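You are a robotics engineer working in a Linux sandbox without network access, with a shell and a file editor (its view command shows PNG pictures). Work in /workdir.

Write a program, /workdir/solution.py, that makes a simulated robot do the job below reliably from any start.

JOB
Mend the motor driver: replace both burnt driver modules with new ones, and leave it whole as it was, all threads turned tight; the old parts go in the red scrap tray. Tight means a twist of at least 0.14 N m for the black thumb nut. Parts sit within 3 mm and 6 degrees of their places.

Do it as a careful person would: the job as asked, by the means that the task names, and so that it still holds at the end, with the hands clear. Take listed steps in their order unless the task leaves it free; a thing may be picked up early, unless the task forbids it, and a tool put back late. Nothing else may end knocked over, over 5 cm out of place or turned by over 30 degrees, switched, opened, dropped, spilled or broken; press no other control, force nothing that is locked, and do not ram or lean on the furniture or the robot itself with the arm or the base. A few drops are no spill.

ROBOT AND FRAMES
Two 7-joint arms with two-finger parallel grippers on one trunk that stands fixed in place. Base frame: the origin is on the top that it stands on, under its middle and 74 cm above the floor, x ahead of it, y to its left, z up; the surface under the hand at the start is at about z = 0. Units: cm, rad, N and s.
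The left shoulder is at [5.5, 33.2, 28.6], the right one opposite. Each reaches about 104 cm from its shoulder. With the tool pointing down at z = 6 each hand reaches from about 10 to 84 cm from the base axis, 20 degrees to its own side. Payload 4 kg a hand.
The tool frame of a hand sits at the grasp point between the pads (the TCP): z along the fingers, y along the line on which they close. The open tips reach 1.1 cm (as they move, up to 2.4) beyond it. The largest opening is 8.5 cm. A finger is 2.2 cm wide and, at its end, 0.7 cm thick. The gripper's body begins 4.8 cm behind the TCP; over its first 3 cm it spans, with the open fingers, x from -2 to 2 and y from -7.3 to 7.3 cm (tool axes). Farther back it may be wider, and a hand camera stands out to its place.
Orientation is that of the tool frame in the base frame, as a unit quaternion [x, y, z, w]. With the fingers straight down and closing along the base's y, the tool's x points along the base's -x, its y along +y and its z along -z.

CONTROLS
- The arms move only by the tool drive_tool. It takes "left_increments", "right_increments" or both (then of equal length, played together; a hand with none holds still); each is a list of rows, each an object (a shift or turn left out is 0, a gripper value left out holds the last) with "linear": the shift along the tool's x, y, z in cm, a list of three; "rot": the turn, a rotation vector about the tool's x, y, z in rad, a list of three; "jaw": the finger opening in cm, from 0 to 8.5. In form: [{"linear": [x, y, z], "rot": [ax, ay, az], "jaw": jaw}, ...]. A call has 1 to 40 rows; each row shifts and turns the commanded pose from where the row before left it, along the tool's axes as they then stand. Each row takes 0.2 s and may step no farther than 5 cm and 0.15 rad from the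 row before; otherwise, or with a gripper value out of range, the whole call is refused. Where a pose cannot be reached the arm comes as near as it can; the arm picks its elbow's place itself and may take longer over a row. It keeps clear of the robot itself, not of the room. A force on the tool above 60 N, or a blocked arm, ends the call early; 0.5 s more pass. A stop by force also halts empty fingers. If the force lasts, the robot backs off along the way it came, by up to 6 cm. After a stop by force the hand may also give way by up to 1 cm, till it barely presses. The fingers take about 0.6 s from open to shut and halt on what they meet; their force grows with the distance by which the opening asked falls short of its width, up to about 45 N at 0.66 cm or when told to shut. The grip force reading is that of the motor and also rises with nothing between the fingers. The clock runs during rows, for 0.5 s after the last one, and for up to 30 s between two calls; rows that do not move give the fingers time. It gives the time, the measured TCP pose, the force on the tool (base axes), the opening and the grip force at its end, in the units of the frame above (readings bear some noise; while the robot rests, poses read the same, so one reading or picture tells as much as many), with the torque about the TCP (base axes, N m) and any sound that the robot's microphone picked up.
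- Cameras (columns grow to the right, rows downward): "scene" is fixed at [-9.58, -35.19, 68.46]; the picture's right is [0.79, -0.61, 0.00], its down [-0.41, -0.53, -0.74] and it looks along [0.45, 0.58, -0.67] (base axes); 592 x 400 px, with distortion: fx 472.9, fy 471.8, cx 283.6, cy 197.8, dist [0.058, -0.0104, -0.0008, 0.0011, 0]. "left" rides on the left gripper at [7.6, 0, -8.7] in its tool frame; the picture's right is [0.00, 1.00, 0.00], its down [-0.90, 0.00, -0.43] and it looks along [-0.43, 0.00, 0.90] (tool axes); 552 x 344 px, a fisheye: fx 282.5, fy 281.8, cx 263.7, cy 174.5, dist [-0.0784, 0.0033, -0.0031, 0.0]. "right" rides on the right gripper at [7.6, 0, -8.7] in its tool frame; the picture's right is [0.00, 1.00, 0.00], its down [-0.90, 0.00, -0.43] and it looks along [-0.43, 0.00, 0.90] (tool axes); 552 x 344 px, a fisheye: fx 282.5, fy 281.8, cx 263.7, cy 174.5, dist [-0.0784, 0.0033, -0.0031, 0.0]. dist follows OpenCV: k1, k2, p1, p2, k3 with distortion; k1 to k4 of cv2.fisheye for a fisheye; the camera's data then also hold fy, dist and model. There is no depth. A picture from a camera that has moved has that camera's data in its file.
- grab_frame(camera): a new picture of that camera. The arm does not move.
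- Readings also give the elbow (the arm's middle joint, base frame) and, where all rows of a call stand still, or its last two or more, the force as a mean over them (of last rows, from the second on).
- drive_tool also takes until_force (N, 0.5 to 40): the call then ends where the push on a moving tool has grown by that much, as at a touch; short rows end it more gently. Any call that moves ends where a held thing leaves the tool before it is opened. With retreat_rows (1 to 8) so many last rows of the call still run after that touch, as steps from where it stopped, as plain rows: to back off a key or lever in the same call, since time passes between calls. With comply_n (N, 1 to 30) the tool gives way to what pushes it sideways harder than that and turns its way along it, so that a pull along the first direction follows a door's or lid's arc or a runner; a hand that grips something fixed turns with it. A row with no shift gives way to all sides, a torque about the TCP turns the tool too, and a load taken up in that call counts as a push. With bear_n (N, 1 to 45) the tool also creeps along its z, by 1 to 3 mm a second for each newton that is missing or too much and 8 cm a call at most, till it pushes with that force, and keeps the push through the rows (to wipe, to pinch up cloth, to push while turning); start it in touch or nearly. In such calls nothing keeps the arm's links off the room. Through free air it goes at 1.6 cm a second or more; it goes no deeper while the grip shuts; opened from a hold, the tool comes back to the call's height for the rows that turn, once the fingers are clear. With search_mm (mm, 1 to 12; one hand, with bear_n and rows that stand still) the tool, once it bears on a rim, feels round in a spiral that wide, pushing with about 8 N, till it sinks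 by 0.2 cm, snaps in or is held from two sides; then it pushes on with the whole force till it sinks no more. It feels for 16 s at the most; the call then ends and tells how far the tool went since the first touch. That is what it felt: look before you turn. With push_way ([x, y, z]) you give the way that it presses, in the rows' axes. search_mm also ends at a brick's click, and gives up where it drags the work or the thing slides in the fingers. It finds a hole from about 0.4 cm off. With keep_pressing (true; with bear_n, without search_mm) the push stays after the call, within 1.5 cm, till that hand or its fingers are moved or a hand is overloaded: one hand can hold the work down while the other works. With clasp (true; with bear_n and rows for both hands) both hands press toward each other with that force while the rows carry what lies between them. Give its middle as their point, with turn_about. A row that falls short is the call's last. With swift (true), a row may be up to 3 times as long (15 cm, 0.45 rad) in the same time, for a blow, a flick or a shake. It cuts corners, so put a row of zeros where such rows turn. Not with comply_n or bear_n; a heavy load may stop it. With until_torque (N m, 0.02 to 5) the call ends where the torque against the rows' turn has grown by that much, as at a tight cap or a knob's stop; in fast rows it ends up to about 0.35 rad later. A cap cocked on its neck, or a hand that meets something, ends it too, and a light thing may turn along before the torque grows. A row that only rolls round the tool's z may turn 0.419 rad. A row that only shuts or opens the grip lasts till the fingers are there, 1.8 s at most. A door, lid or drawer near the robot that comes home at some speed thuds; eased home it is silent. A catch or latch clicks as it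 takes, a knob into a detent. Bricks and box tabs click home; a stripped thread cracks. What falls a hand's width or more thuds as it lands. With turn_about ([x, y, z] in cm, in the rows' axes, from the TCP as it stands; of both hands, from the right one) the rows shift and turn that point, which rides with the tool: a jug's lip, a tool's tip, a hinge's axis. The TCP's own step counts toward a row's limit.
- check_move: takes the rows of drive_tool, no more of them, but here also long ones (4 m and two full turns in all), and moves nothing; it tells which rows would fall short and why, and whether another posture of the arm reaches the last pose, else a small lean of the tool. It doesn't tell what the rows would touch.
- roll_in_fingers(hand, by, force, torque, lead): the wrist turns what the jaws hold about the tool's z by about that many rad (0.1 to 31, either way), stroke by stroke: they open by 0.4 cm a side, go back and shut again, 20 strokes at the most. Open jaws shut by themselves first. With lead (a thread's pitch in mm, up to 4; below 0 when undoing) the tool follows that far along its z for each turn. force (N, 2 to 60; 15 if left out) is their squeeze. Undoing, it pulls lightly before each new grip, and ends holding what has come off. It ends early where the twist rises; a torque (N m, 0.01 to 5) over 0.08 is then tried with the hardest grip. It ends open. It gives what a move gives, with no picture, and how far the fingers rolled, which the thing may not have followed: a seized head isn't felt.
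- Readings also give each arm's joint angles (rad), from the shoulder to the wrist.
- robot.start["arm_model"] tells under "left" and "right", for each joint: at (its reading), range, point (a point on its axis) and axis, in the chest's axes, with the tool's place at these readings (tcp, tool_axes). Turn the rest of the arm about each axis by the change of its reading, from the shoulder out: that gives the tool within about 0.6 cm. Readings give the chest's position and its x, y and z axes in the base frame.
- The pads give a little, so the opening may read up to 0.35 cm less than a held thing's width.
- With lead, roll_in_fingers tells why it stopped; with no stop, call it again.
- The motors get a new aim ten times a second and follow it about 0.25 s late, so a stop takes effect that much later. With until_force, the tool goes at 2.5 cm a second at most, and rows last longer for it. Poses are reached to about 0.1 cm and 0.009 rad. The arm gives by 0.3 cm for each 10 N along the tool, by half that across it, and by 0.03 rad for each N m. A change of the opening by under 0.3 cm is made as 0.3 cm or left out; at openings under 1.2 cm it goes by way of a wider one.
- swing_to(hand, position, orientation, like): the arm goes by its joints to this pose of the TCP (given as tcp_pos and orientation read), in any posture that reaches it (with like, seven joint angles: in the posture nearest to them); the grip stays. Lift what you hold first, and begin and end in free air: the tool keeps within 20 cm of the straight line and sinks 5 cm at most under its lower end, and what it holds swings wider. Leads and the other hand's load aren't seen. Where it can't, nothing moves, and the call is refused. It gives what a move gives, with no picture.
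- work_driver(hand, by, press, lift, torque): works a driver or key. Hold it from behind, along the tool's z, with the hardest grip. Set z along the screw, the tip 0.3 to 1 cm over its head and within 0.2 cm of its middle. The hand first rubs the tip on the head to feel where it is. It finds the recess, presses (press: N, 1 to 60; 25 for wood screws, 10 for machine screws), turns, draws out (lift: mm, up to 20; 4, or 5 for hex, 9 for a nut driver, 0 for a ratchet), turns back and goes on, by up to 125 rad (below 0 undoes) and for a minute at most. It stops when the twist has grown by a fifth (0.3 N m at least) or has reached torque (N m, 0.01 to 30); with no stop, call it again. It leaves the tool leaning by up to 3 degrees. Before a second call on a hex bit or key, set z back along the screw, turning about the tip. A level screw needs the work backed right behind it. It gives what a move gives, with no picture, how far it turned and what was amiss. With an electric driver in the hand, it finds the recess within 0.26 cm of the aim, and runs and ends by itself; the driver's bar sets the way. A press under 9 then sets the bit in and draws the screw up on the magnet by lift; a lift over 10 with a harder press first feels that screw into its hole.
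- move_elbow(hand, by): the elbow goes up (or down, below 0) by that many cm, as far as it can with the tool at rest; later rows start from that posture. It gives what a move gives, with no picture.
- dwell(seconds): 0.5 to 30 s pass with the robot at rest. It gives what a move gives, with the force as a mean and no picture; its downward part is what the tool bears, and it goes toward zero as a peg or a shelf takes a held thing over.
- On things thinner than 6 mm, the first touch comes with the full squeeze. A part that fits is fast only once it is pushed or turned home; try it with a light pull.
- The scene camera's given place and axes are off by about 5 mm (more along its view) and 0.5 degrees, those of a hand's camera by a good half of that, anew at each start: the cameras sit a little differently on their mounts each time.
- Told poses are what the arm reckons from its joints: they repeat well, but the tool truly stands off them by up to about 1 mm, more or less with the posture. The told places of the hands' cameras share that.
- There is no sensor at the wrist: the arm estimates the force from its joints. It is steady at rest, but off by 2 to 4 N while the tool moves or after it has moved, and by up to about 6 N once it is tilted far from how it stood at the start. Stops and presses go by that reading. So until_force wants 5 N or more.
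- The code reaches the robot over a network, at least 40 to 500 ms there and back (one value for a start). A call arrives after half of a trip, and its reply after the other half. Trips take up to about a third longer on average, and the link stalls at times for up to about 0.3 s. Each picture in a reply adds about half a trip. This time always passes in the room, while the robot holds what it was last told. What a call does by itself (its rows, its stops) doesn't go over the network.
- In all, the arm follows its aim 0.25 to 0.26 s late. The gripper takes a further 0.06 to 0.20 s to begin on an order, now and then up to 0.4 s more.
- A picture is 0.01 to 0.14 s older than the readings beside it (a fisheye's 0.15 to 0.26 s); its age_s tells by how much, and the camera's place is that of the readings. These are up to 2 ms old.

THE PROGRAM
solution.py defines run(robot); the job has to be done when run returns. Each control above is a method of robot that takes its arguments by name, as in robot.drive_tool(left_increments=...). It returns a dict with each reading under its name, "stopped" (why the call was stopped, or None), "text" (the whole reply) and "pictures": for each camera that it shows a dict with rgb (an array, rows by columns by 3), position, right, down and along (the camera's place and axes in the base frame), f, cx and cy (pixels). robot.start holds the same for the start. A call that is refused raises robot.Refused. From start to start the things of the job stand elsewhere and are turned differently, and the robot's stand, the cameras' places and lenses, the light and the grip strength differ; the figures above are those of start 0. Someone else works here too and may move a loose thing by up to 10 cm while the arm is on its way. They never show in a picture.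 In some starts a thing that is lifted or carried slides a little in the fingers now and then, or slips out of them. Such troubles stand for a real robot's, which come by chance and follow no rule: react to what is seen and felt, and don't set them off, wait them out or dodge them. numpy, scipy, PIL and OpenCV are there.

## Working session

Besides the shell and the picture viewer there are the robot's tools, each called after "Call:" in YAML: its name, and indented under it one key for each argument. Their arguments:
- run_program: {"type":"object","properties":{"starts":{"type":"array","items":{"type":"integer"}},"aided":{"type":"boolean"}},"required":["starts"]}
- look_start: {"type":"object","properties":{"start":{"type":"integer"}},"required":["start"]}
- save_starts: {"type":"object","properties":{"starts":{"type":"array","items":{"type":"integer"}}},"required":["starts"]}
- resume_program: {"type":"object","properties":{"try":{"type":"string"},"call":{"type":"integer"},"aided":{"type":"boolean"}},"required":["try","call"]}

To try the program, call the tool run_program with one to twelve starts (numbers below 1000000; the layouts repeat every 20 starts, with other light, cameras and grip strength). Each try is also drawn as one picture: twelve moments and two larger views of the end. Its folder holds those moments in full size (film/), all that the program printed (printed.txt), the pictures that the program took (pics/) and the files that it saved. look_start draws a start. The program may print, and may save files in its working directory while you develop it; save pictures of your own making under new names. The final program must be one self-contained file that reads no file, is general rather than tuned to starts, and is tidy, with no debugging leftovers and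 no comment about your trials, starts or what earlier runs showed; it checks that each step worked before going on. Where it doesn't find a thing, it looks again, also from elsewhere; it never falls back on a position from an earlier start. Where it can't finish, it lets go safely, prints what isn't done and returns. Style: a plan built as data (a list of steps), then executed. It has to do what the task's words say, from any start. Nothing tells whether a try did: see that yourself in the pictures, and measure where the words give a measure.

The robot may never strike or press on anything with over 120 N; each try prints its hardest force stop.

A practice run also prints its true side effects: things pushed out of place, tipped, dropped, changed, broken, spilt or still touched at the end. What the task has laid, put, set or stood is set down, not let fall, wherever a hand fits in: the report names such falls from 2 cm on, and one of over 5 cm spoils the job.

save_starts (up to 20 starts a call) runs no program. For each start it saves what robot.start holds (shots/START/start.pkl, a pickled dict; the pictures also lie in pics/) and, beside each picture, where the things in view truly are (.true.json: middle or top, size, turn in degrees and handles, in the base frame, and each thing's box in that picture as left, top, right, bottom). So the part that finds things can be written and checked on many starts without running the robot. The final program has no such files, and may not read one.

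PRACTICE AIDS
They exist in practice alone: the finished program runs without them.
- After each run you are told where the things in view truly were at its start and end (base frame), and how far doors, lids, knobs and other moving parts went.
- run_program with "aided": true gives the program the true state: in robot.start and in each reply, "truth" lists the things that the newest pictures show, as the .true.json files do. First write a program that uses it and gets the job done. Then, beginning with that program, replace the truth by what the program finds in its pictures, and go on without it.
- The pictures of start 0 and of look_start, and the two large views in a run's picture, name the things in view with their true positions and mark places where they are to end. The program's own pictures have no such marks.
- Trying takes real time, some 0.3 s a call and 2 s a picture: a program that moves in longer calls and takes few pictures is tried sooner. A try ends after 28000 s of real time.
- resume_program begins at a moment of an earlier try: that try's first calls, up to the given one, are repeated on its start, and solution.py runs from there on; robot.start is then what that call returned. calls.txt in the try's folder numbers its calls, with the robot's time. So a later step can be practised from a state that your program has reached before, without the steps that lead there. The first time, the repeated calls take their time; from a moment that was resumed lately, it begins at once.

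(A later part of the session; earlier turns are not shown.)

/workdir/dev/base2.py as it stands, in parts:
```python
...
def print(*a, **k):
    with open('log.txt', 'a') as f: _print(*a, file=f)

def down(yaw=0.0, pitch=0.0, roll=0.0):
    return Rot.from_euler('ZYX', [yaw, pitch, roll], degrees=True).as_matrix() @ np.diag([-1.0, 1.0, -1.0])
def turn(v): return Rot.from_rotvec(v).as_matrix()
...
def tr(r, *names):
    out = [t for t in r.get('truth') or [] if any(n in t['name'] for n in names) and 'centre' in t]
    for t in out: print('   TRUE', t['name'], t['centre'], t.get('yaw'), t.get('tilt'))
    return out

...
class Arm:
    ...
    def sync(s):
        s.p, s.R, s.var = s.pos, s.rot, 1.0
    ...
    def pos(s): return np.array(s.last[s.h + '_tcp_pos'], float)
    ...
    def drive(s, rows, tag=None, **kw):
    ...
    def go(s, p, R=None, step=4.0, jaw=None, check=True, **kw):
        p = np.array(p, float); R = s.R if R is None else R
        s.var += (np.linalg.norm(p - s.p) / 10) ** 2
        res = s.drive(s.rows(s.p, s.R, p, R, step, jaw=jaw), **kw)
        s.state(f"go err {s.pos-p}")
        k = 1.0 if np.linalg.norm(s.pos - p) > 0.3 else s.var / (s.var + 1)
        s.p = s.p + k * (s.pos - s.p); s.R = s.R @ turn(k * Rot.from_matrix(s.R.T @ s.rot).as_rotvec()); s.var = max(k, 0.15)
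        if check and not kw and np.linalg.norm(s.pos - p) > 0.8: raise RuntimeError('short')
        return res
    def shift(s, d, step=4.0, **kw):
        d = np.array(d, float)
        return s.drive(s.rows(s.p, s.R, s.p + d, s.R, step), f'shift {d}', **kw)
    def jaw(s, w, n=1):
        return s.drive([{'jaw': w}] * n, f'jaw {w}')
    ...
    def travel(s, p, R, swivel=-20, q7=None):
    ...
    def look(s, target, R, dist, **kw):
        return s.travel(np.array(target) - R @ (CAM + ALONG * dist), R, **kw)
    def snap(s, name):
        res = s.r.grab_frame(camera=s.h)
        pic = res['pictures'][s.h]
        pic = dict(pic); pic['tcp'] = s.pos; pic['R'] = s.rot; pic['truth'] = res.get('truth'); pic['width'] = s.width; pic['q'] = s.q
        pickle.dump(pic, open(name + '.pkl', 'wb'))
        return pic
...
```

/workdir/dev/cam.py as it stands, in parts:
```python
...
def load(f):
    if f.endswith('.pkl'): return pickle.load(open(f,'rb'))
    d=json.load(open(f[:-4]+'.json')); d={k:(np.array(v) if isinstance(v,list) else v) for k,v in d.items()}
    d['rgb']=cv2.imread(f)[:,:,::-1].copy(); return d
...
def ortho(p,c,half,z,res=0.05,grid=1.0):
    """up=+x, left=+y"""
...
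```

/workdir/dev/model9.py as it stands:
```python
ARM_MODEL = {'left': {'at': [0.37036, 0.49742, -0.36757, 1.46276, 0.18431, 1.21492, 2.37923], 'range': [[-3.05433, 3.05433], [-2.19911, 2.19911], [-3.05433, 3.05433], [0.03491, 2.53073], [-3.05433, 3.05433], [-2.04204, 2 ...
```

View /workdir/tmp/a.png

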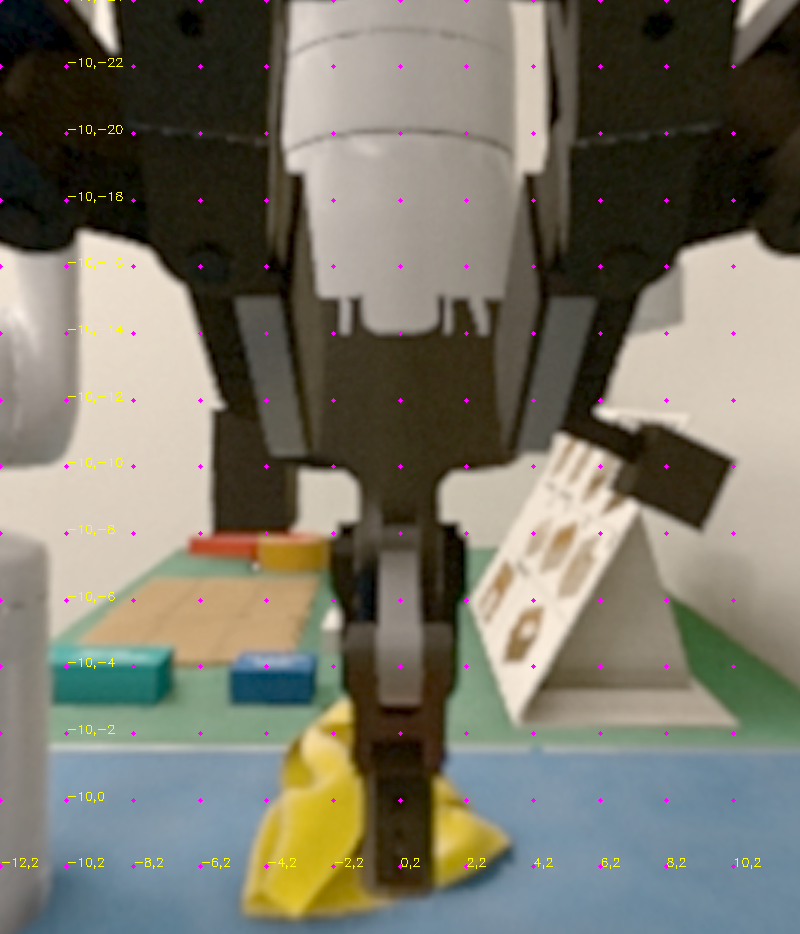

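```bash
cd /workdir && python3 - <<'EOF'
s=open('dev/base2.py').read()
s=s.replace("""        k = 1.0 if np.linalg.norm(s.pos - p) > 0.3 else s.var / (s.var + 1)
        s.p = s.p + k * (s.pos - s.p); s.R = s.R @ turn(k * Rot.from_matrix(s.R.T @ s.rot).as_rotvec()); s.var = max(k, 0.15)
""","").replace("[:130]","[:260]")
open('dev/base2.py','w').write(s)
EOF
cat > dev/e10.py <<'EOF'
def hold_pose(C, y, side):
    R = turn([0, np.radians(8), 0]) @ turn([-side * np.radians(37), 0, 0]) @ down(270 if side > 0 else 90)
    edge = C + [0.2, y + side * 0.3, 3.66]
    return edge - R @ [1.1, 0, 2.35], R
def pull_pose(C, y, side):
    R = turn([-side * np.radians(12), 0, 0]) @ down(270 if side > 0 else 90)
    return C + [0, y, 2.6] - R @ [0, 0, 2.3], R
def run(robot):
    robot.start.setdefault('arm_model', ARM_MODEL)
    a = Arm(robot, 'right'); l = Arm(robot, 'left')
    C = np.array([28.5, 2, 0])
    l.travel(C + [0, 12, 14], down(270)); l.jaw(3.8)
    p, R = hold_pose(C, -1.5, -1)
    a.jaw(0)
    a.travel(C + [0, -22, 18], down(90), -5)
    a.travel(p + [0, 0, 7], R, -5)
    a.go(p + [0, 0, 0.4], R)
    a.drive([{}] * 3, 'press', bear_n=30, push_way=(R.T @ [0, 0, -1]).tolist(), keep_pressing=True)
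    p2, R2 = pull_pose(C, 1.5, 1)
    l.travel(p2 + [0, 2, 7], R2, -10)
    l.go(p2 + [0, 0, 2], R2); l.go(p2, step=1)
    l.snap('pull0')
    l.jaw(1.8)
    for i in range(12):
        l.shift([0, 0, 0.15]); a.last = l.last; print('    R', a.pos, a.force, 'L', l.force)
    t = tr(l.snap('pull1'), 'burnt', 'chassis')
    if t[0]['centre'][2] < 3.3 or t[-1]['centre'][2] > 4.8: return
    l.shift([0, 1, 7]); a.last = l.last; a.sync()
    tr(l.snap('pull2'), 'burnt', 'chassis')
    l.shift([0, 6, 1]); a.shift([0, 0, 7])
    a.travel(C + [3, -45, 18], down(90), -5)
    l.travel(C + [3.5, -18.5, 12], down(180))
    l.go(C + [3.5, -18.5, 4.8]); l.shift([0, 0, -1.3], until_force=5); l.jaw(3.8); l.snap('tray0')
    l.go(C + [3.5, -18.5, 12]); tr(l.snap('tray1'), 'burnt'); l.jaw(8.5)
    l.look(C + [0, 1.5, 3], down(180), 17); l.snap('socket_180b')
    l.look(C + [0, 1.5, 3], down(180, 20), 17); l.snap('socket_top')
EOF
cat dev/base2.py dev/model9.py dev/e10.py > solution.py
```

```text
(no output)
```

Call:
resume_program:
  try: "014_start9"
  call: 127
  aided: true

```text
start 9: the program ran to its end; ended at 444 s after 52 calls; force stops 0; side effects: none; picture: runs/017_start9/film.png
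truly, at the start (base frame, cm): heat sink middle [28.5, 2.0, 4.5], turned -90.0 degrees; fan block middle [28.5, 2.0, 6.0], turned -90.0 degrees; yellow fan guard middle [28.5, 2.0, 7.1], turned -90.0 degrees; red driver module middle [13.3, -15.0, 0.8], turned -76.0 degrees; red driver module middle [14.6, -22.2, 0.8], turned -39.0 degrees; black thumb nut middle [28.5, 9.8, 8.2], turned -90.0 degrees; black thumb nut middle [28.5, -5.8, 8.2], turned -90.0 degrees; red scrap tray top [32.0, -16.5, 1.4], turned -90.0 degrees; driver leaflet middle [54.7, -1.8, 13.3], turned -89.0 degrees; driver chassis middle [28.5, 2.0, 4.6], turned -90.0 degrees; repair fixture board middle [28.5, 4.0, 1.0], turned -90.0 degrees; red scrap tray middle [32.0, -16.5, 2.1], turned -90.0 degrees; yellow cloth middle [27.7, -40.8, 2.3], its own corners [[37.1, -39.8, 0.1], [33.1, -46.1, 0.1], [22.2, -44.9, 0.1], [24.7, -31.2, 1.0]], 22% lying open
truly, at the end (base frame, cm): heat sink middle [38.0, 3.9, 1.9], turned -90.0 degrees; fan block middle [38.0, 3.9, 3.4], turned -90.0 degrees; yellow fan guard middle [38.0, 3.9, 4.5], turned -90.0 degrees; red driver module middle [28.5, 6.6, 2.8], turned -90.0 degrees; red driver module middle [13.3, -15.0, 0.8], turned -76.0 degrees; red driver module middle [28.5, 0.6, 2.8], turned -89.0 degrees; red driver module middle [14.6, -22.2, 0.8], turned -39.0 degrees; black thumb nut middle [31.5, 16.5, 1.9], turned 136.0 degrees; black thumb nut middle [35.5, 16.5, 1.9], turned 136.0 degrees; burnt driver module middle [32.1, -16.5, 2.2], turned 180.0 degrees; burnt driver module middle [28.5, -2.4, 2.8], turned -90.0 degrees; red scrap tray top [32.0, -16.5, 1.4], turned -90.0 degrees; driver chassis middle [28.5, 2.1, 4.6], turned -90.0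 degrees; repair fixture board middle [28.5, 4.0, 1.0], turned -90.0 degrees; yellow cloth middle [27.7, -40.8, 2.3], its own corners [[37.1, -39.8, 0.1], [33.1, -46.1, 0.1], [22.2, -44.9, 0.1], [24.7, -31.2, 1.0]], 22% lying open; red scrap tray middle [32.0, -16.5, 2.1], turned -90.0 degrees
```

```bash
cd /workdir; d=$(ls -d runs/* | tail -1); echo $d; cut -c1-400 $d/log.txt | sed -e 's/ q7 .* t / t /' | tail -n +6
```

```text
runs/017_start9
r go err [ 0.08 -0.03 -0.04] -> [29.13 -0.37  6.53] F [-0.1 -1.2  2.7] T [-0.21 -0.2  -0.07] w 0.0 g 37.5 t 400.2  
r press -> [29.08 -0.42  6.11] F [-3.1 -6.3 28.9] T [-0.21 -0.16  0.04] w 0.0 g 36.9 t 401.3  
l travel n=1 dev 0.4 err [ 0.01 -0.01 -0.03] dq 0.01 -> [28.51  5.97 11.82] F [-0.3  1.4  2.4] T [-0.03 -0.2   0.  ] w 3.79 g 0.0 t 403.4  
l go err [-0.05  0.04 -0.03] -> [28.45  4.02  6.82] F [0.2 0.9 0.5] T [-0.09 -0.16 -0.09] w 3.79 g 0.1 t 404.4  
l go err [-0.03  0.04 -0.03] -> [28.47  4.02  4.82] F [0.4 1.  1.8] T [-0.04  0.01  0.07] w 3.79 g 0.1 t 405.3  
l jaw 1.8 -> [28.5   4.02  4.86] F [0.8 1.3 2.4] T [-0.18  0.    0.26] w 2.8 g 41.5 t 406.6  
l shift [0.   0.   0.15] -> [28.5   4.02  4.86] F [ 1.  1. -1.] T [-0.17  0.01  0.25] w 2.8 g 41.9 t 407.4  
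    R [29.1  -0.4   6.11] [-2.2 -7.4 29.7] L [ 1.  1. -1.]
l shift [0.   0.   0.15] -> [28.5   4.02  4.86] F [ 1.3  0.8 -7.5] T [-0.15 -0.02  0.25] w 2.8 g 41.7 t 408.1  
    R [29.1  -0.4   6.11] [-2.2 -7.4 29.8] L [ 1.3  0.8 -7.5]
l shift [0.   0.   0.15] -> [28.5   4.02  4.86] F [  1.5   1.6 -11.7] T [-0.11  0.    0.25] w 2.8 g 41.6 t 408.9  
    R [29.1  -0.39  6.11] [-2.2 -7.4 29.8] L [  1.5   1.6 -11.7]
l shift [0.   0.   0.15] -> [28.49  4.01  4.93] F [  1.9   2.2 -15.2] T [-0.09 -0.03  0.26] w 2.8 g 40.9 t 409.7  
    R [29.1  -0.39  6.11] [-2.1 -7.3 29.7] L [  1.9   2.2 -15.2]
l shift [0.   0.   0.15] -> [28.49  4.    5.09] F [  1.9   2.6 -14.7] T [-0.06 -0.09  0.27] w 2.8 g 41.0 t 410.4  
    R [29.1  -0.39  6.11] [-2.2 -7.3 29.8] L [  1.9   2.6 -14.7]
l shift [0.   0.   0.15] -> [28.49  4.01  5.73] F [0.2 0.  1.9] T [ 0.26 -0.14 -0.07] w 2.8 g 41.0 t 411.9  {'heard': 'pop'}
    R [29.11 -0.39  6.11] [-2.  -7.2 29.7] L [0.2 0.  1.9]
l shift [0.   0.   0.15] -> [28.47  4.16  5.81] F [1.3 1.2 0.4] T [ 0.08 -0.18  0.12] w 2.8 g 41.1 t 412.7  
    R [29.11 -0.38  6.11] [-2.  -7.  29.8] L [1.3 1.2 0.4]
l shift [0.   0.   0.15] -> [28.51  3.99  6.02] F [-0.8  1.6  0.5] T [-0.12  0.02  0.03] w 2.8 g 41.7 t 414.2  
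    R [29.11 -0.38  6.11] [-2.  -7.1 29.6] L [-0.8  1.6  0.5]
l shift [0.   0.   0.15] -> [28.52  4.    6.23] F [-0.4  1.3  0.1] T [-0.2   0.07  0.03] w 2.8 g 40.6 t 415.0  
    R [29.11 -0.38  6.11] [-1.9 -6.9 29.6] L [-0.4  1.3  0.1]
l shift [0.   0.   0.15] -> [28.54  4.    6.34] F [-0.2  1.7 -0.3] T [-0.21  0.05  0.  ] w 2.8 g 41.2 t 415.8  
    R [29.11 -0.38  6.11] [-1.9 -6.9 29.7] L [-0.2  1.7 -0.3]
l shift [0.   0.   0.15] -> [28.55  4.    6.57] F [-0.6  1.  -0.2] T [ 0.1  -0.06 -0.14] w 2.8 g 41.1 t 416.5  
    R [29.11 -0.37  6.11] [-1.9 -6.8 29.5] L [-0.6  1.  -0.2]
l shift [0.   0.   0.15] -> [28.56  3.98  6.71] F [-0.8  0.7 -0.6] T [ 0.13 -0.12 -0.16] w 2.8 g 41.2 t 417.3  
    R [29.11 -0.37  6.11] [-1.8 -6.8 29.7] L [-0.8  0.7 -0.6]
   TRUE burnt driver module [28.5, 3.5, 4.6] -90.0 0
   TRUE burnt driver module [28.5, -2.5, 2.8] -90.0 0
   TRUE driver chassis [28.5, 2.0, 4.6] -90.0 0
l shift [0. 1. 7.] -> [28.53  5.   13.74] F [-1.4  2.2  1.5] T [-0.38 -0.25  0.16] w 2.8 g 41.1 t 418.4  
   TRUE burnt driver module [28.5, 4.5, 11.7] -90.0 0
   TRUE burnt driver module [28.5, -2.4, 2.8] -90.0 0
   TRUE driver chassis [28.5, 2.1, 4.6] -90.0 0
l shift [0. 6. 1.] -> [28.43 11.03 14.66] F [-0.9  1.1  1.6] T [-0.13 -0.15 -0.18] w 2.8 g 41.2 t 419.4  
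r shift [0. 0. 7.] -> [29.19 -0.39 11.98] F [0.6 1.  3.5] T [-0.59 -0.17  0.03] w 0.0 g 38.0 t 420.6  
r travel n=3 dev 0.7 err [ 0.01 -0.04 -0.01] dq 0.01 -> [ 31.51 -43.04  17.99] F [-0.9  0.5  0.6] T [-0.09 -0.12  0.13] w 0.0 g 37.3 t 426.7  
l travel n=3 dev 0.5 err [ 0.01 -0.01 -0.03] dq 0.04 -> [ 32.01 -16.51  11.97] F [-2.   2.4  1.5] T [-0.14 -0.42 -0.03] w 2.8 g 41.0 t 431.7  
l go err [0.06 0.04 0.02] -> [ 32.06 -16.46   4.82] F [-2.   1.   1.3] T [ 0.04 -0.27 -0.15] w 2.8 g 41.1 t 432.7  
l shift [ 0.   0.  -1.3] -> [ 32.08 -16.5    4.52] F [-1.6  2.6  2.8] T [-0.33 -0.32  0.07] w 2.8 g 41.5 t 433.7 stopped in row 1 (left hand): the force on the tool changed by as much as was asked; the commanded pose now lies on the row's line, as far along as the tool got 
l jaw 3.8 -> [ 32.08 -16.5    4.51] F [-1.5  2.3  2.3] T [-0.34 -0.31  0.06] w 3.77 g 0.1 t 434.7  
l go err [-0.07  0.04  0.03] -> [ 31.93 -16.46  12.03] F [-0.7  2.4  3. ] T [-0.41 -0.15 -0.01] w 3.77 g 0.0 t 435.7  
   TRUE burnt driver module [32.1, -16.5, 2.2] 180.0 0
   TRUE burnt driver module [28.5, -2.4, 2.8] -90.0 0
l jaw 8.5 -> [ 31.97 -16.46  11.99] F [-0.6  1.9  2.6] T [-0.35 -0.16  0.04] w 8.48 g 0.0 t 437.2  
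l travel n=2 dev 0.3 err [ 0.03  0.04 -0.06] dq 0.05 -> [28.24  3.54  9.59] F [-0.5  0.7  1. ] T [-0.04 -0.15  0.07] w 8.48 g 0.0 t 440.5  
l travel n=2 dev 0.3 err [-0.05  0.01 -0.06] dq 0.01 -> [25.9   3.51  9.09] F [-1.7  0.7  1.6] T [-0.02 -0.19 -0.05] w 8.48 g 0.0 t 444.1  
```

```bash
cd /workdir && d=runs/017_start9; cat > tmp/t.py <<EOF
import sys; sys.path.insert(0,'dev')
from cam import *
ims=[]
for f,z in [('socket_top',2.7),('socket_180b',2.7)]:
    p=load('$d/'+f+'.pkl'); im=ortho(p,(28.5,3.5),(2.5,3),z,0.01,0.5); ims.append((255*(im/255.)**0.55).astype(np.uint8))
a=np.hstack(ims)
b=np.hstack([cv2.resize(load('$d/'+f+'.pkl')['rgb'][60:310,126:426,::-1],None,fx=2,fy=2,interpolation=cv2.INTER_CUBIC) for f in ['pull2','tray0']])
cv2.imwrite('tmp/a.png',np.vstack([a,b[:,:a.shape[1]]]))
EOF
python3 tmp/t.py; tail -3 $d/calls.txt
```

```text
177 442.3 s swing_to
178 444.1 s swing_to
179 444.2 s grab_frame
```

View /workdir/tmp/a.png

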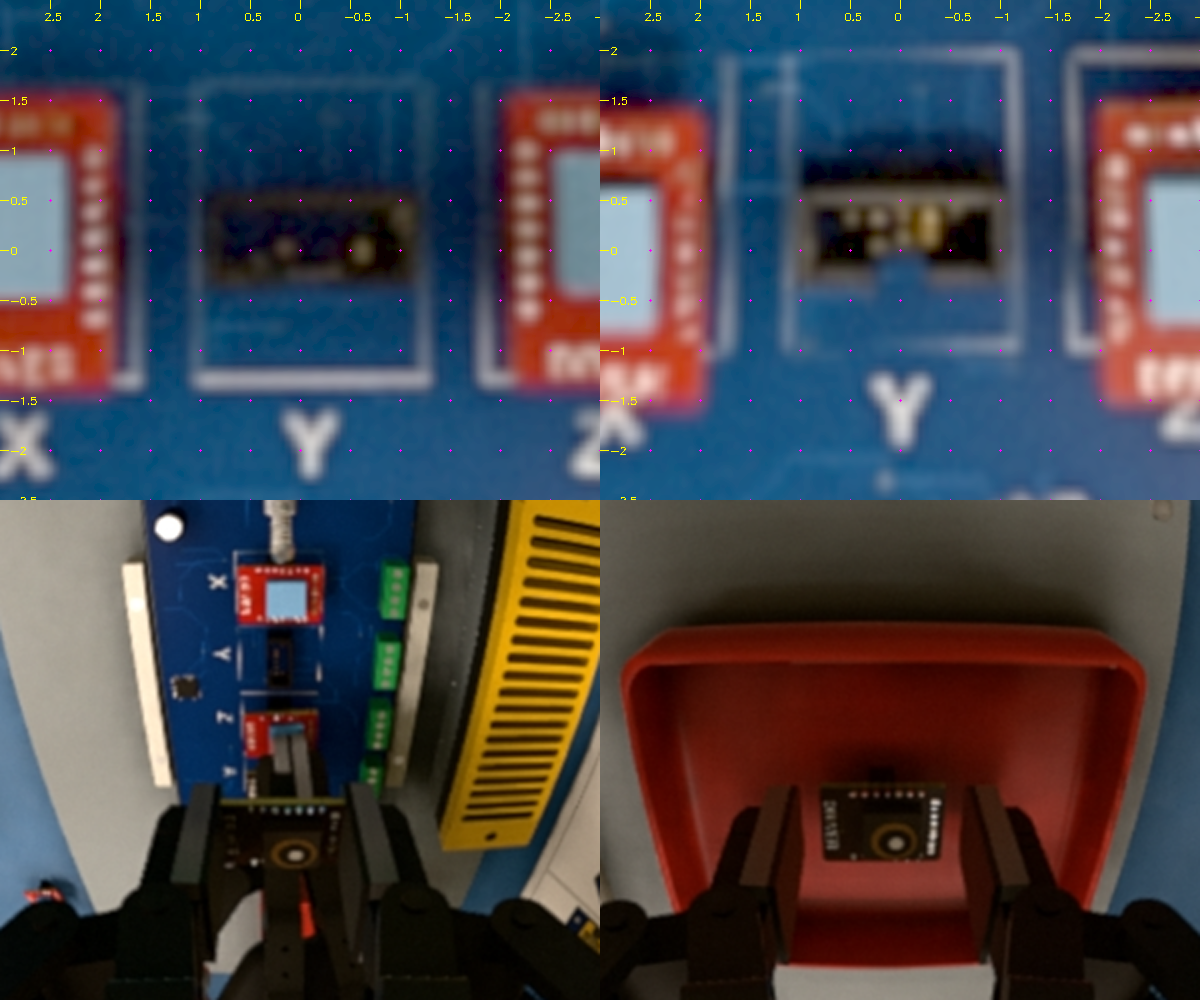

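```bash
cd /workdir && cat > dev/e12.py <<'EOF'
def probe(l, p, offs, ztop, depth, f=6):
    for dx, dy in offs:
        l.go(p + [dx, dy, ztop], step=1)
        l.shift([0, 0, -depth], until_force=f, step=0.5)
        print('   PROBE', dx, dy, l.pos - p, l.force, l.last.get('heard'))
        l.go(p + [dx, dy, ztop], step=1)
def run(robot):
    robot.start.setdefault('arm_model', ARM_MODEL)
    a = Arm(robot, 'right'); l = Arm(robot, 'left')
    C = np.array([28.5, 2.05, 0])
    l.travel(C + [-3, 0, 13], down(180))
    m = np.array([13.3, -15.0, 0]); yaw = -76
    l.travel(m + [0, 0, 12], down(yaw)); l.jaw(3.8)
    l.go(m + [0, 0, 5]); l.snap('new_above'); l.go(m + [0, 0, 2.85], step=1); l.jaw(1.8); l.snap('new_grip')
    l.go(m + [0, 0, 12]); tr(l.snap('new_up'), 'red driver')
    S = C + [0, 1.5, 0]
    l.travel(S + [0, 0, 12], down(270), -10)
    l.go(S + [0, 0, 7]); tr(l.snap('new_over'), 'red driver', 'chassis')
    probe(l, S, [(0, 0), (0.1, 0), (-0.1, 0), (0.2, 0), (-0.2, 0), (0, 0.1), (0, -0.1), (0, 0.2), (0, -0.2), (0.35, 0)], 6.1, 1.2)
    tr(l.snap('new_over2'), 'red driver', 'chassis')
    l.go(S + [0, 0, 6.1]); l.shift([0, 0, -1.2], until_force=6, step=0.5)
    for i in range(9):
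        l.shift([0, 0, -0.15])
    l.shift([0, 0, 0.8])
    l.jaw(3.8); l.go(S + [0, 0, 12]); tr(l.snap('new_in'), 'red driver', 'chassis')
    l.jaw(5.6)
    T = np.array([38.0, 3.92, 0])
    l.travel(T + [0, 0, 10], down(90)); l.go(T + [0, 0, 3.4], step=2); l.jaw(3.5); l.go(T + [0, 0, 11.6])
    l.travel(C + [0, 0, 11.6], down(90)); tr(l.snap('stack_over'), 'sink', 'fan', 'chassis')
    probe(l, C, [(0, 0), (0.1, 0), (-0.1, 0), (0.2, 0), (-0.2, 0), (0, 0.1), (0, -0.1), (0, 0.2), (0, -0.2)], 11.1, 1.4)
    tr(l.snap('stack_over2'), 'sink', 'fan', 'chassis')
    l.go(C + [0, 0, 11.1]); l.shift([0, 0, -5.5], until_force=8, step=1)
    tr(l.snap('stack_on'), 'sink', 'fan', 'chassis')
    if l.pos[2] > 6.3: return
    l.jaw(5.6); l.go(C + [0, 0, 12]); tr(l.snap('stack_off'), 'sink', 'fan', 'chassis')
EOF
cat dev/base2.py dev/model9.py dev/e12.py > solution.py
```

```text
(no output)
```

Call:
resume_program:
  try: "017_start9"
  call: 179
  aided: true

```text
start 9: the program ran to its end; ended at 554 s after 100 calls; force stops 0; side effects: driver sink is still touched; driver fans is still touched; picture: runs/018_start9/film.png
truly, at the start (base frame, cm): heat sink middle [28.5, 2.0, 4.5], turned -90.0 degrees; fan block middle [28.5, 2.0, 6.0], turned -90.0 degrees; yellow fan guard middle [28.5, 2.0, 7.1], turned -90.0 degrees; red driver module middle [13.3, -15.0, 0.8], turned -76.0 degrees; red driver module middle [14.6, -22.2, 0.8], turned -39.0 degrees; black thumb nut middle [28.5, 9.8, 8.2], turned -90.0 degrees; black thumb nut middle [28.5, -5.8, 8.2], turned -90.0 degrees; red scrap tray top [32.0, -16.5, 1.4], turned -90.0 degrees; driver leaflet middle [54.7, -1.8, 13.3], turned -89.0 degrees; driver chassis middle [28.5, 2.0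, 4.6], turned -90.0 degrees; repair fixture board middle [28.5, 4.0, 1.0], turned -90.0 degrees; red scrap tray middle [32.0, -16.5, 2.1], turned -90.0 degrees; yellow cloth middle [27.7, -40.8, 2.3], its own corners [[37.1, -39.8, 0.1], [33.1, -46.1, 0.1], [22.2, -44.9, 0.1], [24.7, -31.2, 1.0]], 22% lying open
truly, at the end (base frame, cm): heat sink middle [28.5, 2.0, 5.1], turned -90.0 degrees; fan block middle [28.5, 2.0, 6.6], turned -90.0 degrees; yellow fan guard middle [28.5, 2.5, 8.7], turned -90.0 degrees; red driver module middle [14.6, -22.2, 0.8], turned -39.0 degrees; burnt driver module middle [32.1, -16.5, 2.2], turned 180.0 degrees; red scrap tray top [32.0, -16.5, 1.4], turned -90.0 degrees; driver chassis middle [28.5, 2.1, 4.6], turned -90.0 degrees; repair fixture board middle [28.5, 4.0, 1.0], turned -90.0 degrees; yellow cloth middle [27.7, -40.8, 2.3], its own corners [[37.1, -39.8, 0.1], [33.1, -46.1, 0.1], [22.2, -44.9, 0.1], [24.7, -31.2, 1.0]], 22% lying open; red scrap tray middle [32.0, -16.5, 2.1], turned -90.0 degrees; driver leaflet middle [54.7, -1.8, 13.3], turned -89.0 degrees; servo box middle [18.5, -66.0, 1.7], turned -87.0 degrees; logger box middle [2.5, -66.0, 2.0], turned -87.0 degrees; carton leaflet middle [49.4, -80.0, 13.3], turned -90.0 degrees
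```

```bash
cd /workdir; d=$(ls -d runs/* | tail -1); echo $d; grep -vE "^l go|^l shift \[ 0.   0.  -1.[24]|^l travel" $d/log.txt | sed -e 's/ q7 .* t / t /' | cut -c1-170
```

```text
runs/018_start9
l jaw 3.8 -> [ 13.32 -14.96  12.  ] F [-1.   1.3  1.6] T [-0.24  0.   -0.14] w 3.84 g 0.0 t 456.8  
l jaw 1.8 -> [ 13.32 -14.95   2.82] F [-0.5  1.3  3.4] T [-0.16 -0.01 -0.14] w 2.76 g 38.2 t 459.9  
   TRUE red driver module [28.5, 6.6, 2.8] -90.0 0
   TRUE red driver module [13.3, -15.0, 10.0] -76.0 1
   TRUE red driver module [28.5, 0.6, 2.8] -89.0 3
   TRUE red driver module [14.6, -22.2, 0.8] -39.0 0
   TRUE red driver module [28.5, 6.6, 2.8] -90.0 0
   TRUE red driver module [28.5, 3.5, 5.0] -90.0 1
   TRUE red driver module [28.5, 0.6, 2.8] -89.0 2
   TRUE red driver module [14.6, -22.2, 0.8] -39.0 0
   TRUE driver chassis [28.5, 2.1, 4.6] -90.0 0
   PROBE 0 0 [-0.02 -0.03  5.53] [-1.8  0.5  3.3] None
   PROBE 0.1 0 [0.05 0.09 5.38] [-2.8  1.7 -0.5] None
   PROBE -0.1 0 [ 0.05 -0.06  5.6 ] [-0.8  1.5  5. ] None
   PROBE 0.2 0 [0.11 0.02 5.55] [-2.6  1.9  4.2] None
   PROBE -0.2 0 [-0.18 -0.01  5.58] [-1.9  1.2  2.1] None
   PROBE 0 0.1 [0.06 0.07 5.69] [-1.3  0.8  2.5] None
   PROBE 0 -0.1 [-0.06 -0.1   5.56] [-1.8  0.6  2.4] None
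   PROBE 0 0.2 [0.04 0.13 5.31] [-0.8 -1.   0.7] None
   PROBE 0 -0.2 [-0.03 -0.13  5.56] [1.4 0.6 3.3] None
   PROBE 0.35 0 [0.39 0.04 5.55] [-0.1  0.3  2.7] None
   TRUE red driver module [28.5, 6.6, 2.8] -90.0 0
   TRUE red driver module [28.8, 3.5, 4.2] -90.0 0
   TRUE red driver module [28.5, 0.6, 2.8] -90.0 1
   TRUE red driver module [14.6, -22.2, 0.8] -39.0 0
   TRUE driver chassis [28.5, 2.1, 4.6] -90.0 0
l shift [ 0.    0.   -0.15] -> [28.51  3.53  5.53] F [-1.3 -0.2  7.1] T [ 0.17 -0.36  0.19] w 2.76 g 38.5 t 497.0  
l shift [ 0.    0.   -0.15] -> [28.51  3.54  5.52] F [-0.9 -0.2  9.7] T [ 0.12 -0.36  0.2 ] w 2.76 g 37.9 t 497.8  
l shift [ 0.    0.   -0.15] -> [28.51  3.54  5.52] F [-1.2  0.2 12. ] T [ 0.1  -0.37  0.18] w 2.76 g 38.5 t 498.5  
l shift [ 0.    0.   -0.15] -> [28.52  3.54  5.52] F [-2.8  2.5 18.1] T [ 0.14 -0.29  0.16] w 2.76 g 38.4 t 499.3  
l shift [ 0.    0.   -0.15] -> [28.52  3.55  5.52] F [-2.3  1.8 19.3] T [ 0.1  -0.32  0.18] w 2.76 g 38.6 t 500.1  
l shift [ 0.    0.   -0.15] -> [28.52  3.55  5.51] F [-3.9  4.  24.9] T [ 0.12 -0.35  0.2 ] w 2.76 g 38.7 t 500.8  
l shift [ 0.    0.   -0.15] -> [28.52  3.56  5.51] F [-4.2  4.5 27.3] T [ 0.11 -0.35  0.19] w 2.76 g 38.5 t 501.6  
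l shift [ 0.    0.   -0.15] -> [28.53  3.56  5.5 ] F [-4.9  5.7 31.7] T [ 0.11 -0.29  0.16] w 2.76 g 38.6 t 502.4  
l shift [ 0.    0.   -0.15] -> [28.52  3.58  5.39] F [-3.7  7.5 32.6] T [ 0.15 -0.31  0.16] w 2.76 g 39.1 t 503.1  
l shift [0.  0.  0.8] -> [28.52  3.58  5.37] F [-0.8  2.5 12.6] T [ 0.18 -0.36  0.2 ] w 2.76 g 38.3 t 503.9  
l jaw 3.8 -> [28.51  3.58  5.38] F [-1.3 -0.6  2.2] T [ 0.16 -0.37  0.19] w 3.84 g 0.0 t 505.7  
   TRUE red driver module [28.5, 6.6, 2.8] -90.0 0
   TRUE red driver module [28.5, 3.5, 3.5] -90.0 4
   TRUE red driver module [28.5, 0.6, 2.8] -90.0 1
   TRUE red driver module [14.6, -22.2, 0.8] -39.0 0
   TRUE driver chassis [28.5, 2.1, 4.6] -90.0 0
l jaw 5.6 -> [28.44  3.56 11.95] F [-1.1  2.2  1.7] T [-0.26 -0.03 -0.07] w 5.64 g 0.1 t 508.1  
l jaw 3.5 -> [38.    3.94  3.5 ] F [-2.7  2.2  7.8] T [ 0.33 -0.32  0.21] w 4.4 g 46.2 t 521.8  
   TRUE heat sink [28.5, 2.0, 10.0] -90.0 0
   TRUE fan block [28.5, 2.0, 11.5] -90.0 0
   TRUE yellow fan guard [28.5, 2.0, 12.5] -90.0 0
   TRUE driver chassis [28.5, 2.1, 4.6] -90.0 0
   PROBE 0 0 [0.02 0.06 9.67] [-1.5  1.7 -1.3] None
   PROBE 0.1 0 [0.07 0.04 9.61] [-1.2  2.7 -0.6] None
   PROBE -0.1 0 [-0.04  0.    9.69] [ 1.3  2.3 -0.7] None
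   PROBE 0.2 0 [ 0.21 -0.02 10.8 ] [-1.8  1.4 -1.9] None
   PROBE -0.2 0 [-0.12  0.05  9.65] [ 2.9  0.4 -1.3] None
   PROBE 0 0.1 [-0.02  0.11  9.64] [-1.6  0.  -1.8] None
   PROBE 0 -0.1 [-0.01 -0.04 10.59] [-0.9  1.5 -1.7] None
   PROBE 0 0.2 [0.   0.15 9.71] [-2.3 -0.1 -1.4] None
   PROBE 0 -0.2 [ 0.02 -0.25 10.76] [-1.8  2.1 -2.7] None
   TRUE heat sink [28.5, 1.9, 9.5] -90.0 0
   TRUE fan block [28.5, 1.8, 11.0] -90.0 0
   TRUE yellow fan guard [28.5, 2.3, 12.0] -90.0 0
   TRUE driver chassis [28.4, 2.1, 4.6] -90.0 0
l shift [ 0.   0.  -5.5] -> [28.51  2.08  6.68] F [-0.5 -0.1 -1.1] T [ 0.07 -0.34 -0.07] w 4.4 g 46.3 t 553.6 stopped in row 6 (left hand): the force on the tool changed 
   TRUE heat sink [28.5, 2.0, 5.1] -90.0 0
   TRUE fan block [28.5, 2.0, 6.6] -90.0 0
   TRUE yellow fan guard [28.5, 2.5, 8.7] -90.0 0
   TRUE driver chassis [28.5, 2.1, 4.6] -90.0 0
```

```bash
cd /workdir && cat > dev/e13.py <<'EOF'
def run(robot):
    robot.start.setdefault('arm_model', ARM_MODEL)
    a = Arm(robot, 'right'); l = Arm(robot, 'left')
    C = np.array([28.5, 2.05, 0])
    l.travel(C + [-3, 0, 13], down(180))
    m = np.array([13.3, -15.0, 0]); yaw = -76
    l.travel(m + [0, 0, 12], down(yaw)); l.jaw(3.8)
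    l.go(m + [0, 0, 5]); l.go(m + [0, 0, 2.85], step=1); l.jaw(1.8)
    l.go(m + [0, 0, 12])
    S = C + [0, 1.5, 0]
    l.travel(S + [0, 0, 12], down(270), -10)
    l.go(S + [0, 0, 5.8]); tr(l.snap('new_over'), 'chassis')
    r = l.drive([{}] * 2, 'search', bear_n=25, search_mm=3); print(r['text'][:900])
    tr(l.snap('new_in'), 'red driver', 'chassis')
    l.jaw(3.8); l.go(S + [0, 0, 7.5]); tr(l.snap('new_in2'), 'red driver', 'chassis')
    l.jaw(0); l.go(S + [0.2, 0, 6.9]); l.drive([{}] * 3, 'press', bear_n=45)
    l.go(S + [0, 0, 12]); l.jaw(5.6); tr(l.snap('new_in3'), 'red driver', 'chassis')
    T = np.array([38.0, 3.92, 0])
    l.travel(T + [0, 0, 10], down(90)); l.go(T + [0, 0, 3.5], step=2); l.jaw(3.5); l.go(T + [0, 0, 11.6])
    l.travel(C + [0, 0.05, 11.6], down(90)); tr(l.snap('stack_over'), 'sink', 'fan', 'chassis')
    l.shift([0, 0, -6], until_force=8, step=1)
    tr(l.snap('stack_on'), 'sink', 'fan', 'chassis')
    if l.pos[2] > 6.3: return
    l.jaw(5.6); l.go(C + [0, 0, 12]); t = tr(l.snap('stack_off'), 'sink', 'fan', 'chassis')
    l.jaw(2.9)
    N = np.array([31.5, 16.5, 0])
    l.travel(N + [0, 0, 12], down(180)); l.go(N + [0, 0, 3.6]); l.jaw(1.2); l.go(N + [0, 0, 12.5])
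    l.travel(C + [0, 7.8, 12.5], down(270), -30); tr(l.snap('nut_over'), 'nut', 'chassis')
    l.go(C + [0, 7.8, 11.4])
    r = l.drive([{}] * 2, 'search', bear_n=6, search_mm=3); print(r['text'][:900])
    tr(l.snap('nut_on'), 'nut', 'chassis')
EOF
cat dev/base2.py dev/model9.py dev/e13.py > solution.py
```

```text
(no output)
```

Call:
resume_program:
  try: "017_start9"
  call: 179
  aided: true

```text
start 9: the program crashed; ended at 477 s after 22 calls; force stops 0; side effects: none; picture: runs/019_start9/film.png
truly, at the start (base frame, cm): heat sink middle [28.5, 2.0, 4.5], turned -90.0 degrees; fan block middle [28.5, 2.0, 6.0], turned -90.0 degrees; yellow fan guard middle [28.5, 2.0, 7.1], turned -90.0 degrees; red driver module middle [13.3, -15.0, 0.8], turned -76.0 degrees; red driver module middle [14.6, -22.2, 0.8], turned -39.0 degrees; black thumb nut middle [28.5, 9.8, 8.2], turned -90.0 degrees; black thumb nut middle [28.5, -5.8, 8.2], turned -90.0 degrees; red scrap tray top [32.0, -16.5, 1.4], turned -90.0 degrees; driver leaflet middle [54.7, -1.8, 13.3], turned -89.0 degrees; driver chassis middle [28.5, 2.0, 4.6], turned -90.0 degrees; repair fixture board middle [28.5, 4.0, 1.0], turned -90.0 degrees; red scrap tray middle [32.0, -16.5, 2.1], turned -90.0 degrees; yellow cloth middle [27.7, -40.8, 2.3], its own corners [[37.1, -39.8, 0.1], [33.1, -46.1, 0.1], [22.2, -44.9, 0.1], [24.7, -31.2, 1.0]], 22% lying open
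truly, at the end (base frame, cm): heat sink middle [38.0, 3.9, 1.9], turned -90.0 degrees; fan block middle [38.0, 3.9, 3.4], turned -90.0 degrees; yellow fan guard middle [38.0, 3.9, 4.5], turned -90.0 degrees; red driver module middle [28.4, 6.6, 2.8], turned -90.0 degrees; red driver module middle [28.5, 3.5, 2.8], turned -90.0 degrees; red driver module middle [28.5, 0.6, 2.8], turned -90.0 degrees; red driver module middle [14.6, -22.2, 0.8], turned -39.0 degrees; black thumb nut middle [31.5, 16.5, 1.9], turned 136.0 degrees; black thumb nut middle [35.5, 16.5, 1.9], turned 136.0 degrees; burnt driver module middle [32.1, -16.5, 2.2], turned 180.0 degrees; burnt driver module middle [28.5, -2.4, 2.8], turned -90.0 degrees; red scrap tray top [32.0, -16.5, 1.4], turned -90.0 degrees; driver chassis middle [28.5, 2.1, 4.6], turned -90.0 degrees; repair fixture board middle [28.5, 4.0, 1.0], turned -90.0 degrees; yellow cloth middle [27.7, -40.8, 2.3], its own corners [[37.1, -39.8, 0.1], [33.1, -46.1, 0.1], [22.2, -44.9, 0.1], [24.7, -31.2, 1.0]], 22% lying open; red scrap tray middle [32.0, -16.5, 2.1], turned -90.0 degrees
Traceback (most recent call last):
  File "solution.py", line 170, in run
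    l.go(S + [0, 0, 12]); l.jaw(5.6); tr(l.snap('new_in3'), 'red driver', 'chassis')
    ~~~~^^^^^^^^^^^^^^^^
  File "solution.py", line 109, in go
    if check and not kw and np.linalg.norm(s.pos - p) > 0.8: raise RuntimeError('short')
                                                             ^^^^^^^^^^^^^^^^^^^^^^^^^^^
RuntimeError: short
```

```bash
cd /workdir; d=$(ls -d runs/* | tail -1); echo $d; grep -vE "^l go|^l travel|^left_|^right_|^chest|^t:|14.6, -22|28.5, 6.6|28.5, 0.6" $d/log.txt | sed -e 's/ q7 .* t / t /' | cut -c1-400; tail -1 $d/calls.txt
```

```text
runs/019_start9
l jaw 3.8 -> [ 13.32 -14.97  11.97] F [-0.6  1.8  1.5] T [-0.22  0.13 -0.18] w 3.84 g 0.0 t 456.8  
l jaw 1.8 -> [ 13.27 -15.04   2.86] F [1.5 1.2 3.2] T [-0.11  0.05  0.05] w 2.8 g 38.8 t 460.8  
   TRUE driver chassis [28.5, 2.0, 4.6] -90.0 0
l search -> [28.44  3.54  4.82] F [-2.2  1.7  2.5] T [-0.22 -0.18  0.03] w 2.8 g 38.8 t 471.0 stopped in row 2 (left hand): it sank and bears again, or is held from two sides; the commanded pose is now the measured one {'the left tool went since the first touch': [-0.06, 0.02, -0.65], 'heard': 'snap'}
left joints allow a turn about the tool's z of: [6.283, -1.745]
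the left tool went since the first touch: [-0.06, 0.02, -0.65]
   TRUE red driver module [28.4, 6.6, 2.8] -90.0 0
   TRUE red driver module [28.5, 3.5, 2.8] -90.0 0
   TRUE driver chassis [28.5, 2.1, 4.6] -90.0 0
l jaw 3.8 -> [28.48  3.5   4.82] F [-1.2  0.7  1.6] T [-0.1  -0.27 -0.03] w 3.84 g 0.1 t 472.4  
   TRUE red driver module [28.4, 6.6, 2.8] -90.0 0
   TRUE red driver module [28.5, 3.5, 2.8] -90.0 0
   TRUE driver chassis [28.5, 2.1, 4.6] -90.0 0
l jaw 0 -> [28.56  3.51  7.52] F [-1.1  1.4  3.3] T [-0.03 -0.05  0.13] w 0.0 g 37.6 t 474.5  
l press -> [28.77  3.46  6.  ] F [-4.4  5.8 25.7] T [-0.24 -0.24 -0.11] w 0.0 g 37.3 t 476.4  
201 477.4 s drive_tool
```

```bash
cd /workdir && python3 - <<'EOF'
s=open('dev/e13.py').read()
s=s.replace("""    l.jaw(0); l.go(S + [0.2, 0, 6.9]); l.drive([{}] * 3, 'press', bear_n=45)
""","")
open('dev/e13.py','w').write(s)
EOF
cat dev/base2.py dev/model9.py dev/e13.py > solution.py
```

```text
(no output)
```

Call:
resume_program:
  try: "017_start9"
  call: 179
  aided: true

```text
start 9: the program ran to its end; ended at 502 s after 29 calls; force stops 0; side effects: driver sink is still touched; driver fans is still touched; driver guard is still touched; picture: runs/020_start9/film.png
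truly, at the start (base frame, cm): heat sink middle [28.5, 2.0, 4.5], turned -90.0 degrees; fan block middle [28.5, 2.0, 6.0], turned -90.0 degrees; yellow fan guard middle [28.5, 2.0, 7.1], turned -90.0 degrees; red driver module middle [13.3, -15.0, 0.8], turned -76.0 degrees; red driver module middle [14.6, -22.2, 0.8], turned -39.0 degrees; black thumb nut middle [28.5, 9.8, 8.2], turned -90.0 degrees; black thumb nut middle [28.5, -5.8, 8.2], turned -90.0 degrees; red scrap tray top [32.0, -16.5, 1.4], turned -90.0 degrees; driver leaflet middle [54.7, -1.8, 13.3], turned -89.0 degrees; driver chassis middle [28.5, 2.0, 4.6], turned -90.0 degrees; repair fixture board middle [28.5, 4.0, 1.0], turned -90.0 degrees; red scrap tray middle [32.0, -16.5, 2.1], turned -90.0 degrees; yellow cloth middle [27.7, -40.8, 2.3], its own corners [[37.1, -39.8, 0.1], [33.1, -46.1, 0.1], [22.2, -44.9, 0.1], [24.7, -31.2, 1.0]], 22% lying open
truly, at the end (base frame, cm): heat sink middle [28.5, 2.1, 4.9], turned -90.0 degrees; fan block middle [28.5, 2.1, 6.4], turned -90.0 degrees; yellow fan guard middle [28.5, 2.1, 7.4], turned -90.0 degrees; red driver module middle [14.6, -22.2, 0.8], turned -39.0 degrees; burnt driver module middle [32.1, -16.5, 2.2], turned 180.0 degrees; red scrap tray top [32.0, -16.5, 1.4], turned -90.0 degrees; driver chassis middle [28.5, 2.0, 4.6], turned -90.0 degrees; repair fixture board middle [28.5, 4.0, 1.0], turned -90.0 degrees; yellow cloth middle [27.7, -40.8, 2.3], its own corners [[37.1, -39.8, 0.1], [33.1, -46.1, 0.1], [22.2, -44.9, 0.1], [24.7, -31.2, 1.0]], 22% lying open; red scrap tray middle [32.0, -16.5, 2.1], turned -90.0 degrees; driver leaflet middle [54.7, -1.8, 13.3], turned -89.0 degrees; servo box middle [18.5, -66.0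, 1.7], turned -87.0 degrees; logger box middle [2.5, -66.0, 2.0], turned -87.0 degrees; carton leaflet middle [49.4, -80.0, 13.3], turned -90.0 degrees
```

```bash
cd /workdir; d=$(ls -d runs/* | tail -1); echo $d; grep -vE "^l go|^l travel|^left_|^right_|^chest|^t:|14.6, -22|28.[45], 6.6|28.5, 0.6" $d/log.txt | sed -e 's/ q7 .* t / t /' | cut -c1-400 | tail -n +4; tail -1 $d/calls.txt
```

```text
runs/020_start9
l search -> [28.59  3.54  5.18] F [-1.8  3.5  1.8] T [-0.51 -0.21  0.05] w 2.8 g 38.8 t 476.3 stopped in row 2 (left hand): it sank and bears again, or is held from two sides; the commanded pose is now the measured one {'the left tool went since the first touch': [0.09, 0.03, -0.21]}
left joints allow a turn about the tool's z of: [6.283, -1.745]
the left tool went since the first touch: [0.09, 0.03, -0.21]
   TRUE red driver module [28.5, 6.5, 2.8] -90.0 0
   TRUE red driver module [28.5, 3.5, 3.2] -90.0 3
   TRUE driver chassis [28.5, 2.0, 4.6] -90.0 0
l jaw 3.8 -> [28.67  3.45  5.29] F [-1.1  3.3  0.5] T [-0.46 -0.12  0.02] w 3.84 g 0.1 t 477.8  
   TRUE red driver module [28.6, 6.5, 2.8] -90.0 0
   TRUE red driver module [28.6, 3.5, 3.2] -90.0 2
   TRUE red driver module [28.6, 0.5, 2.8] -90.0 2
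   TRUE driver chassis [28.6, 2.0, 4.6] -90.0 0
l jaw 5.6 -> [28.6   3.55 12.1 ] F [-1.   0.3  1.7] T [ 0.1  -0.31 -0.02] w 5.64 g 0.1 t 480.8  
   TRUE red driver module [28.6, 6.5, 2.8] -90.0 0
   TRUE red driver module [28.6, 3.5, 3.2] -90.0 2
   TRUE red driver module [28.6, 0.5, 2.8] -90.0 2
   TRUE driver chassis [28.6, 2.0, 4.6] -90.0 0
l jaw 3.5 -> [38.01  3.89  3.54] F [-1.5  1.6  1.3] T [-0.36 -0.35  0.24] w 4.4 g 46.2 t 495.5  
   TRUE heat sink [28.5, 2.2, 10.0] -90.0 0
   TRUE fan block [28.5, 2.2, 11.5] -90.0 0
   TRUE yellow fan guard [28.5, 2.1, 12.5] -90.0 0
   TRUE driver chassis [28.6, 2.0, 4.6] -90.0 0
l shift [ 0.  0. -6.] -> [28.53  2.07  6.56] F [-0.4  0.3 -1.2] T [-0.01 -0.17  0.  ] w 4.4 g 45.9 t 501.4 stopped in row 6 (left hand): the force on the tool changed by as much as was asked; the commanded pose now lies on the row's line, as far along as the tool got 
   TRUE heat sink [28.5, 2.1, 4.9] -90.0 0
   TRUE fan block [28.5, 2.1, 6.4] -90.0 0
   TRUE yellow fan guard [28.5, 2.1, 7.4] -90.0 0
   TRUE driver chassis [28.5, 2.0, 4.6] -90.0 0
208 501.4 s grab_frame
```

```bash
cd /workdir && python3 - <<'EOF'
s=open('dev/e13.py').read()
s=s.replace("""    l.go(S + [0, 0, 12]); l.jaw(5.6);""","""    l.jaw(0); l.go(S + [0.1, 0, 7.0]); l.drive([{}] * 5, 'press', bear_n=40)
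    l.shift([0, 0, 3]); l.sync()
    l.go(S + [0, 0, 12]); l.jaw(5.6);""").replace("bear_n=25, search_mm=3","bear_n=15, search_mm=3")
open('dev/e13.py','w').write(s)
EOF
cat dev/base2.py dev/model9.py dev/e13.py > solution.py
```

```text
(no output)
```

Call:
resume_program:
  try: "017_start9"
  call: 179
  aided: true

```text
start 9: the program ran to its end; ended at 544 s after 47 calls; force stops 0; side effects: driver nut0 is still touched; picture: runs/021_start9/film.png
truly, at the start (base frame, cm): heat sink middle [28.5, 2.0, 4.5], turned -90.0 degrees; fan block middle [28.5, 2.0, 6.0], turned -90.0 degrees; yellow fan guard middle [28.5, 2.0, 7.1], turned -90.0 degrees; red driver module middle [13.3, -15.0, 0.8], turned -76.0 degrees; red driver module middle [14.6, -22.2, 0.8], turned -39.0 degrees; black thumb nut middle [28.5, 9.8, 8.2], turned -90.0 degrees; black thumb nut middle [28.5, -5.8, 8.2], turned -90.0 degrees; red scrap tray top [32.0, -16.5, 1.4], turned -90.0 degrees; driver leaflet middle [54.7, -1.8, 13.3], turned -89.0 degrees; driver chassis middle [28.5, 2.0, 4.6], turned -90.0 degrees; repair fixture board middle [28.5, 4.0, 1.0], turned -90.0 degrees; red scrap tray middle [32.0, -16.5, 2.1], turned -90.0 degrees; yellow cloth middle [27.7, -40.8, 2.3], its own corners [[37.1, -39.8, 0.1], [33.1, -46.1, 0.1], [22.2, -44.9, 0.1], [24.7, -31.2, 1.0]], 22% lying open
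truly, at the end (base frame, cm): heat sink middle [28.5, 2.1, 4.5], turned -89.0 degrees; fan block middle [28.5, 2.1, 6.0], turned -89.0 degrees; yellow fan guard middle [28.5, 2.1, 7.1], turned -89.0 degrees; red driver module middle [14.6, -22.2, 0.8], turned -39.0 degrees; black thumb nut middle [28.4, 9.8, 8.7], turned -136.0 degrees; black thumb nut middle [35.5, 16.5, 1.9], turned 136.0 degrees; burnt driver module middle [32.1, -16.5, 2.2], turned 180.0 degrees; red scrap tray top [32.0, -16.5, 1.4], turned -90.0 degrees; repair fixture board middle [28.5, 4.0, 1.0], turned -90.0 degrees; driver chassis middle [28.5, 2.0, 4.6], turned -89.0 degrees; yellow cloth middle [27.7, -40.8, 2.3], its own corners [[37.1, -39.8, 0.1], [33.1, -46.1, 0.1], [22.2, -44.9, 0.1], [24.7, -31.2, 1.0]], 22% lying open; driver leaflet middle [54.7, -1.8, 13.3], turned -89.0 degrees; red scrap tray middle [32.0, -16.5, 2.1], turned -90.0 degrees; servo box middle [18.5, -66.0, 1.7], turned -87.0 degrees; logger box middle [2.5, -66.0, 2.0], turned -87.0 degrees; carton leaflet middle [49.4, -80.0, 13.3], turned -90.0 degrees
```

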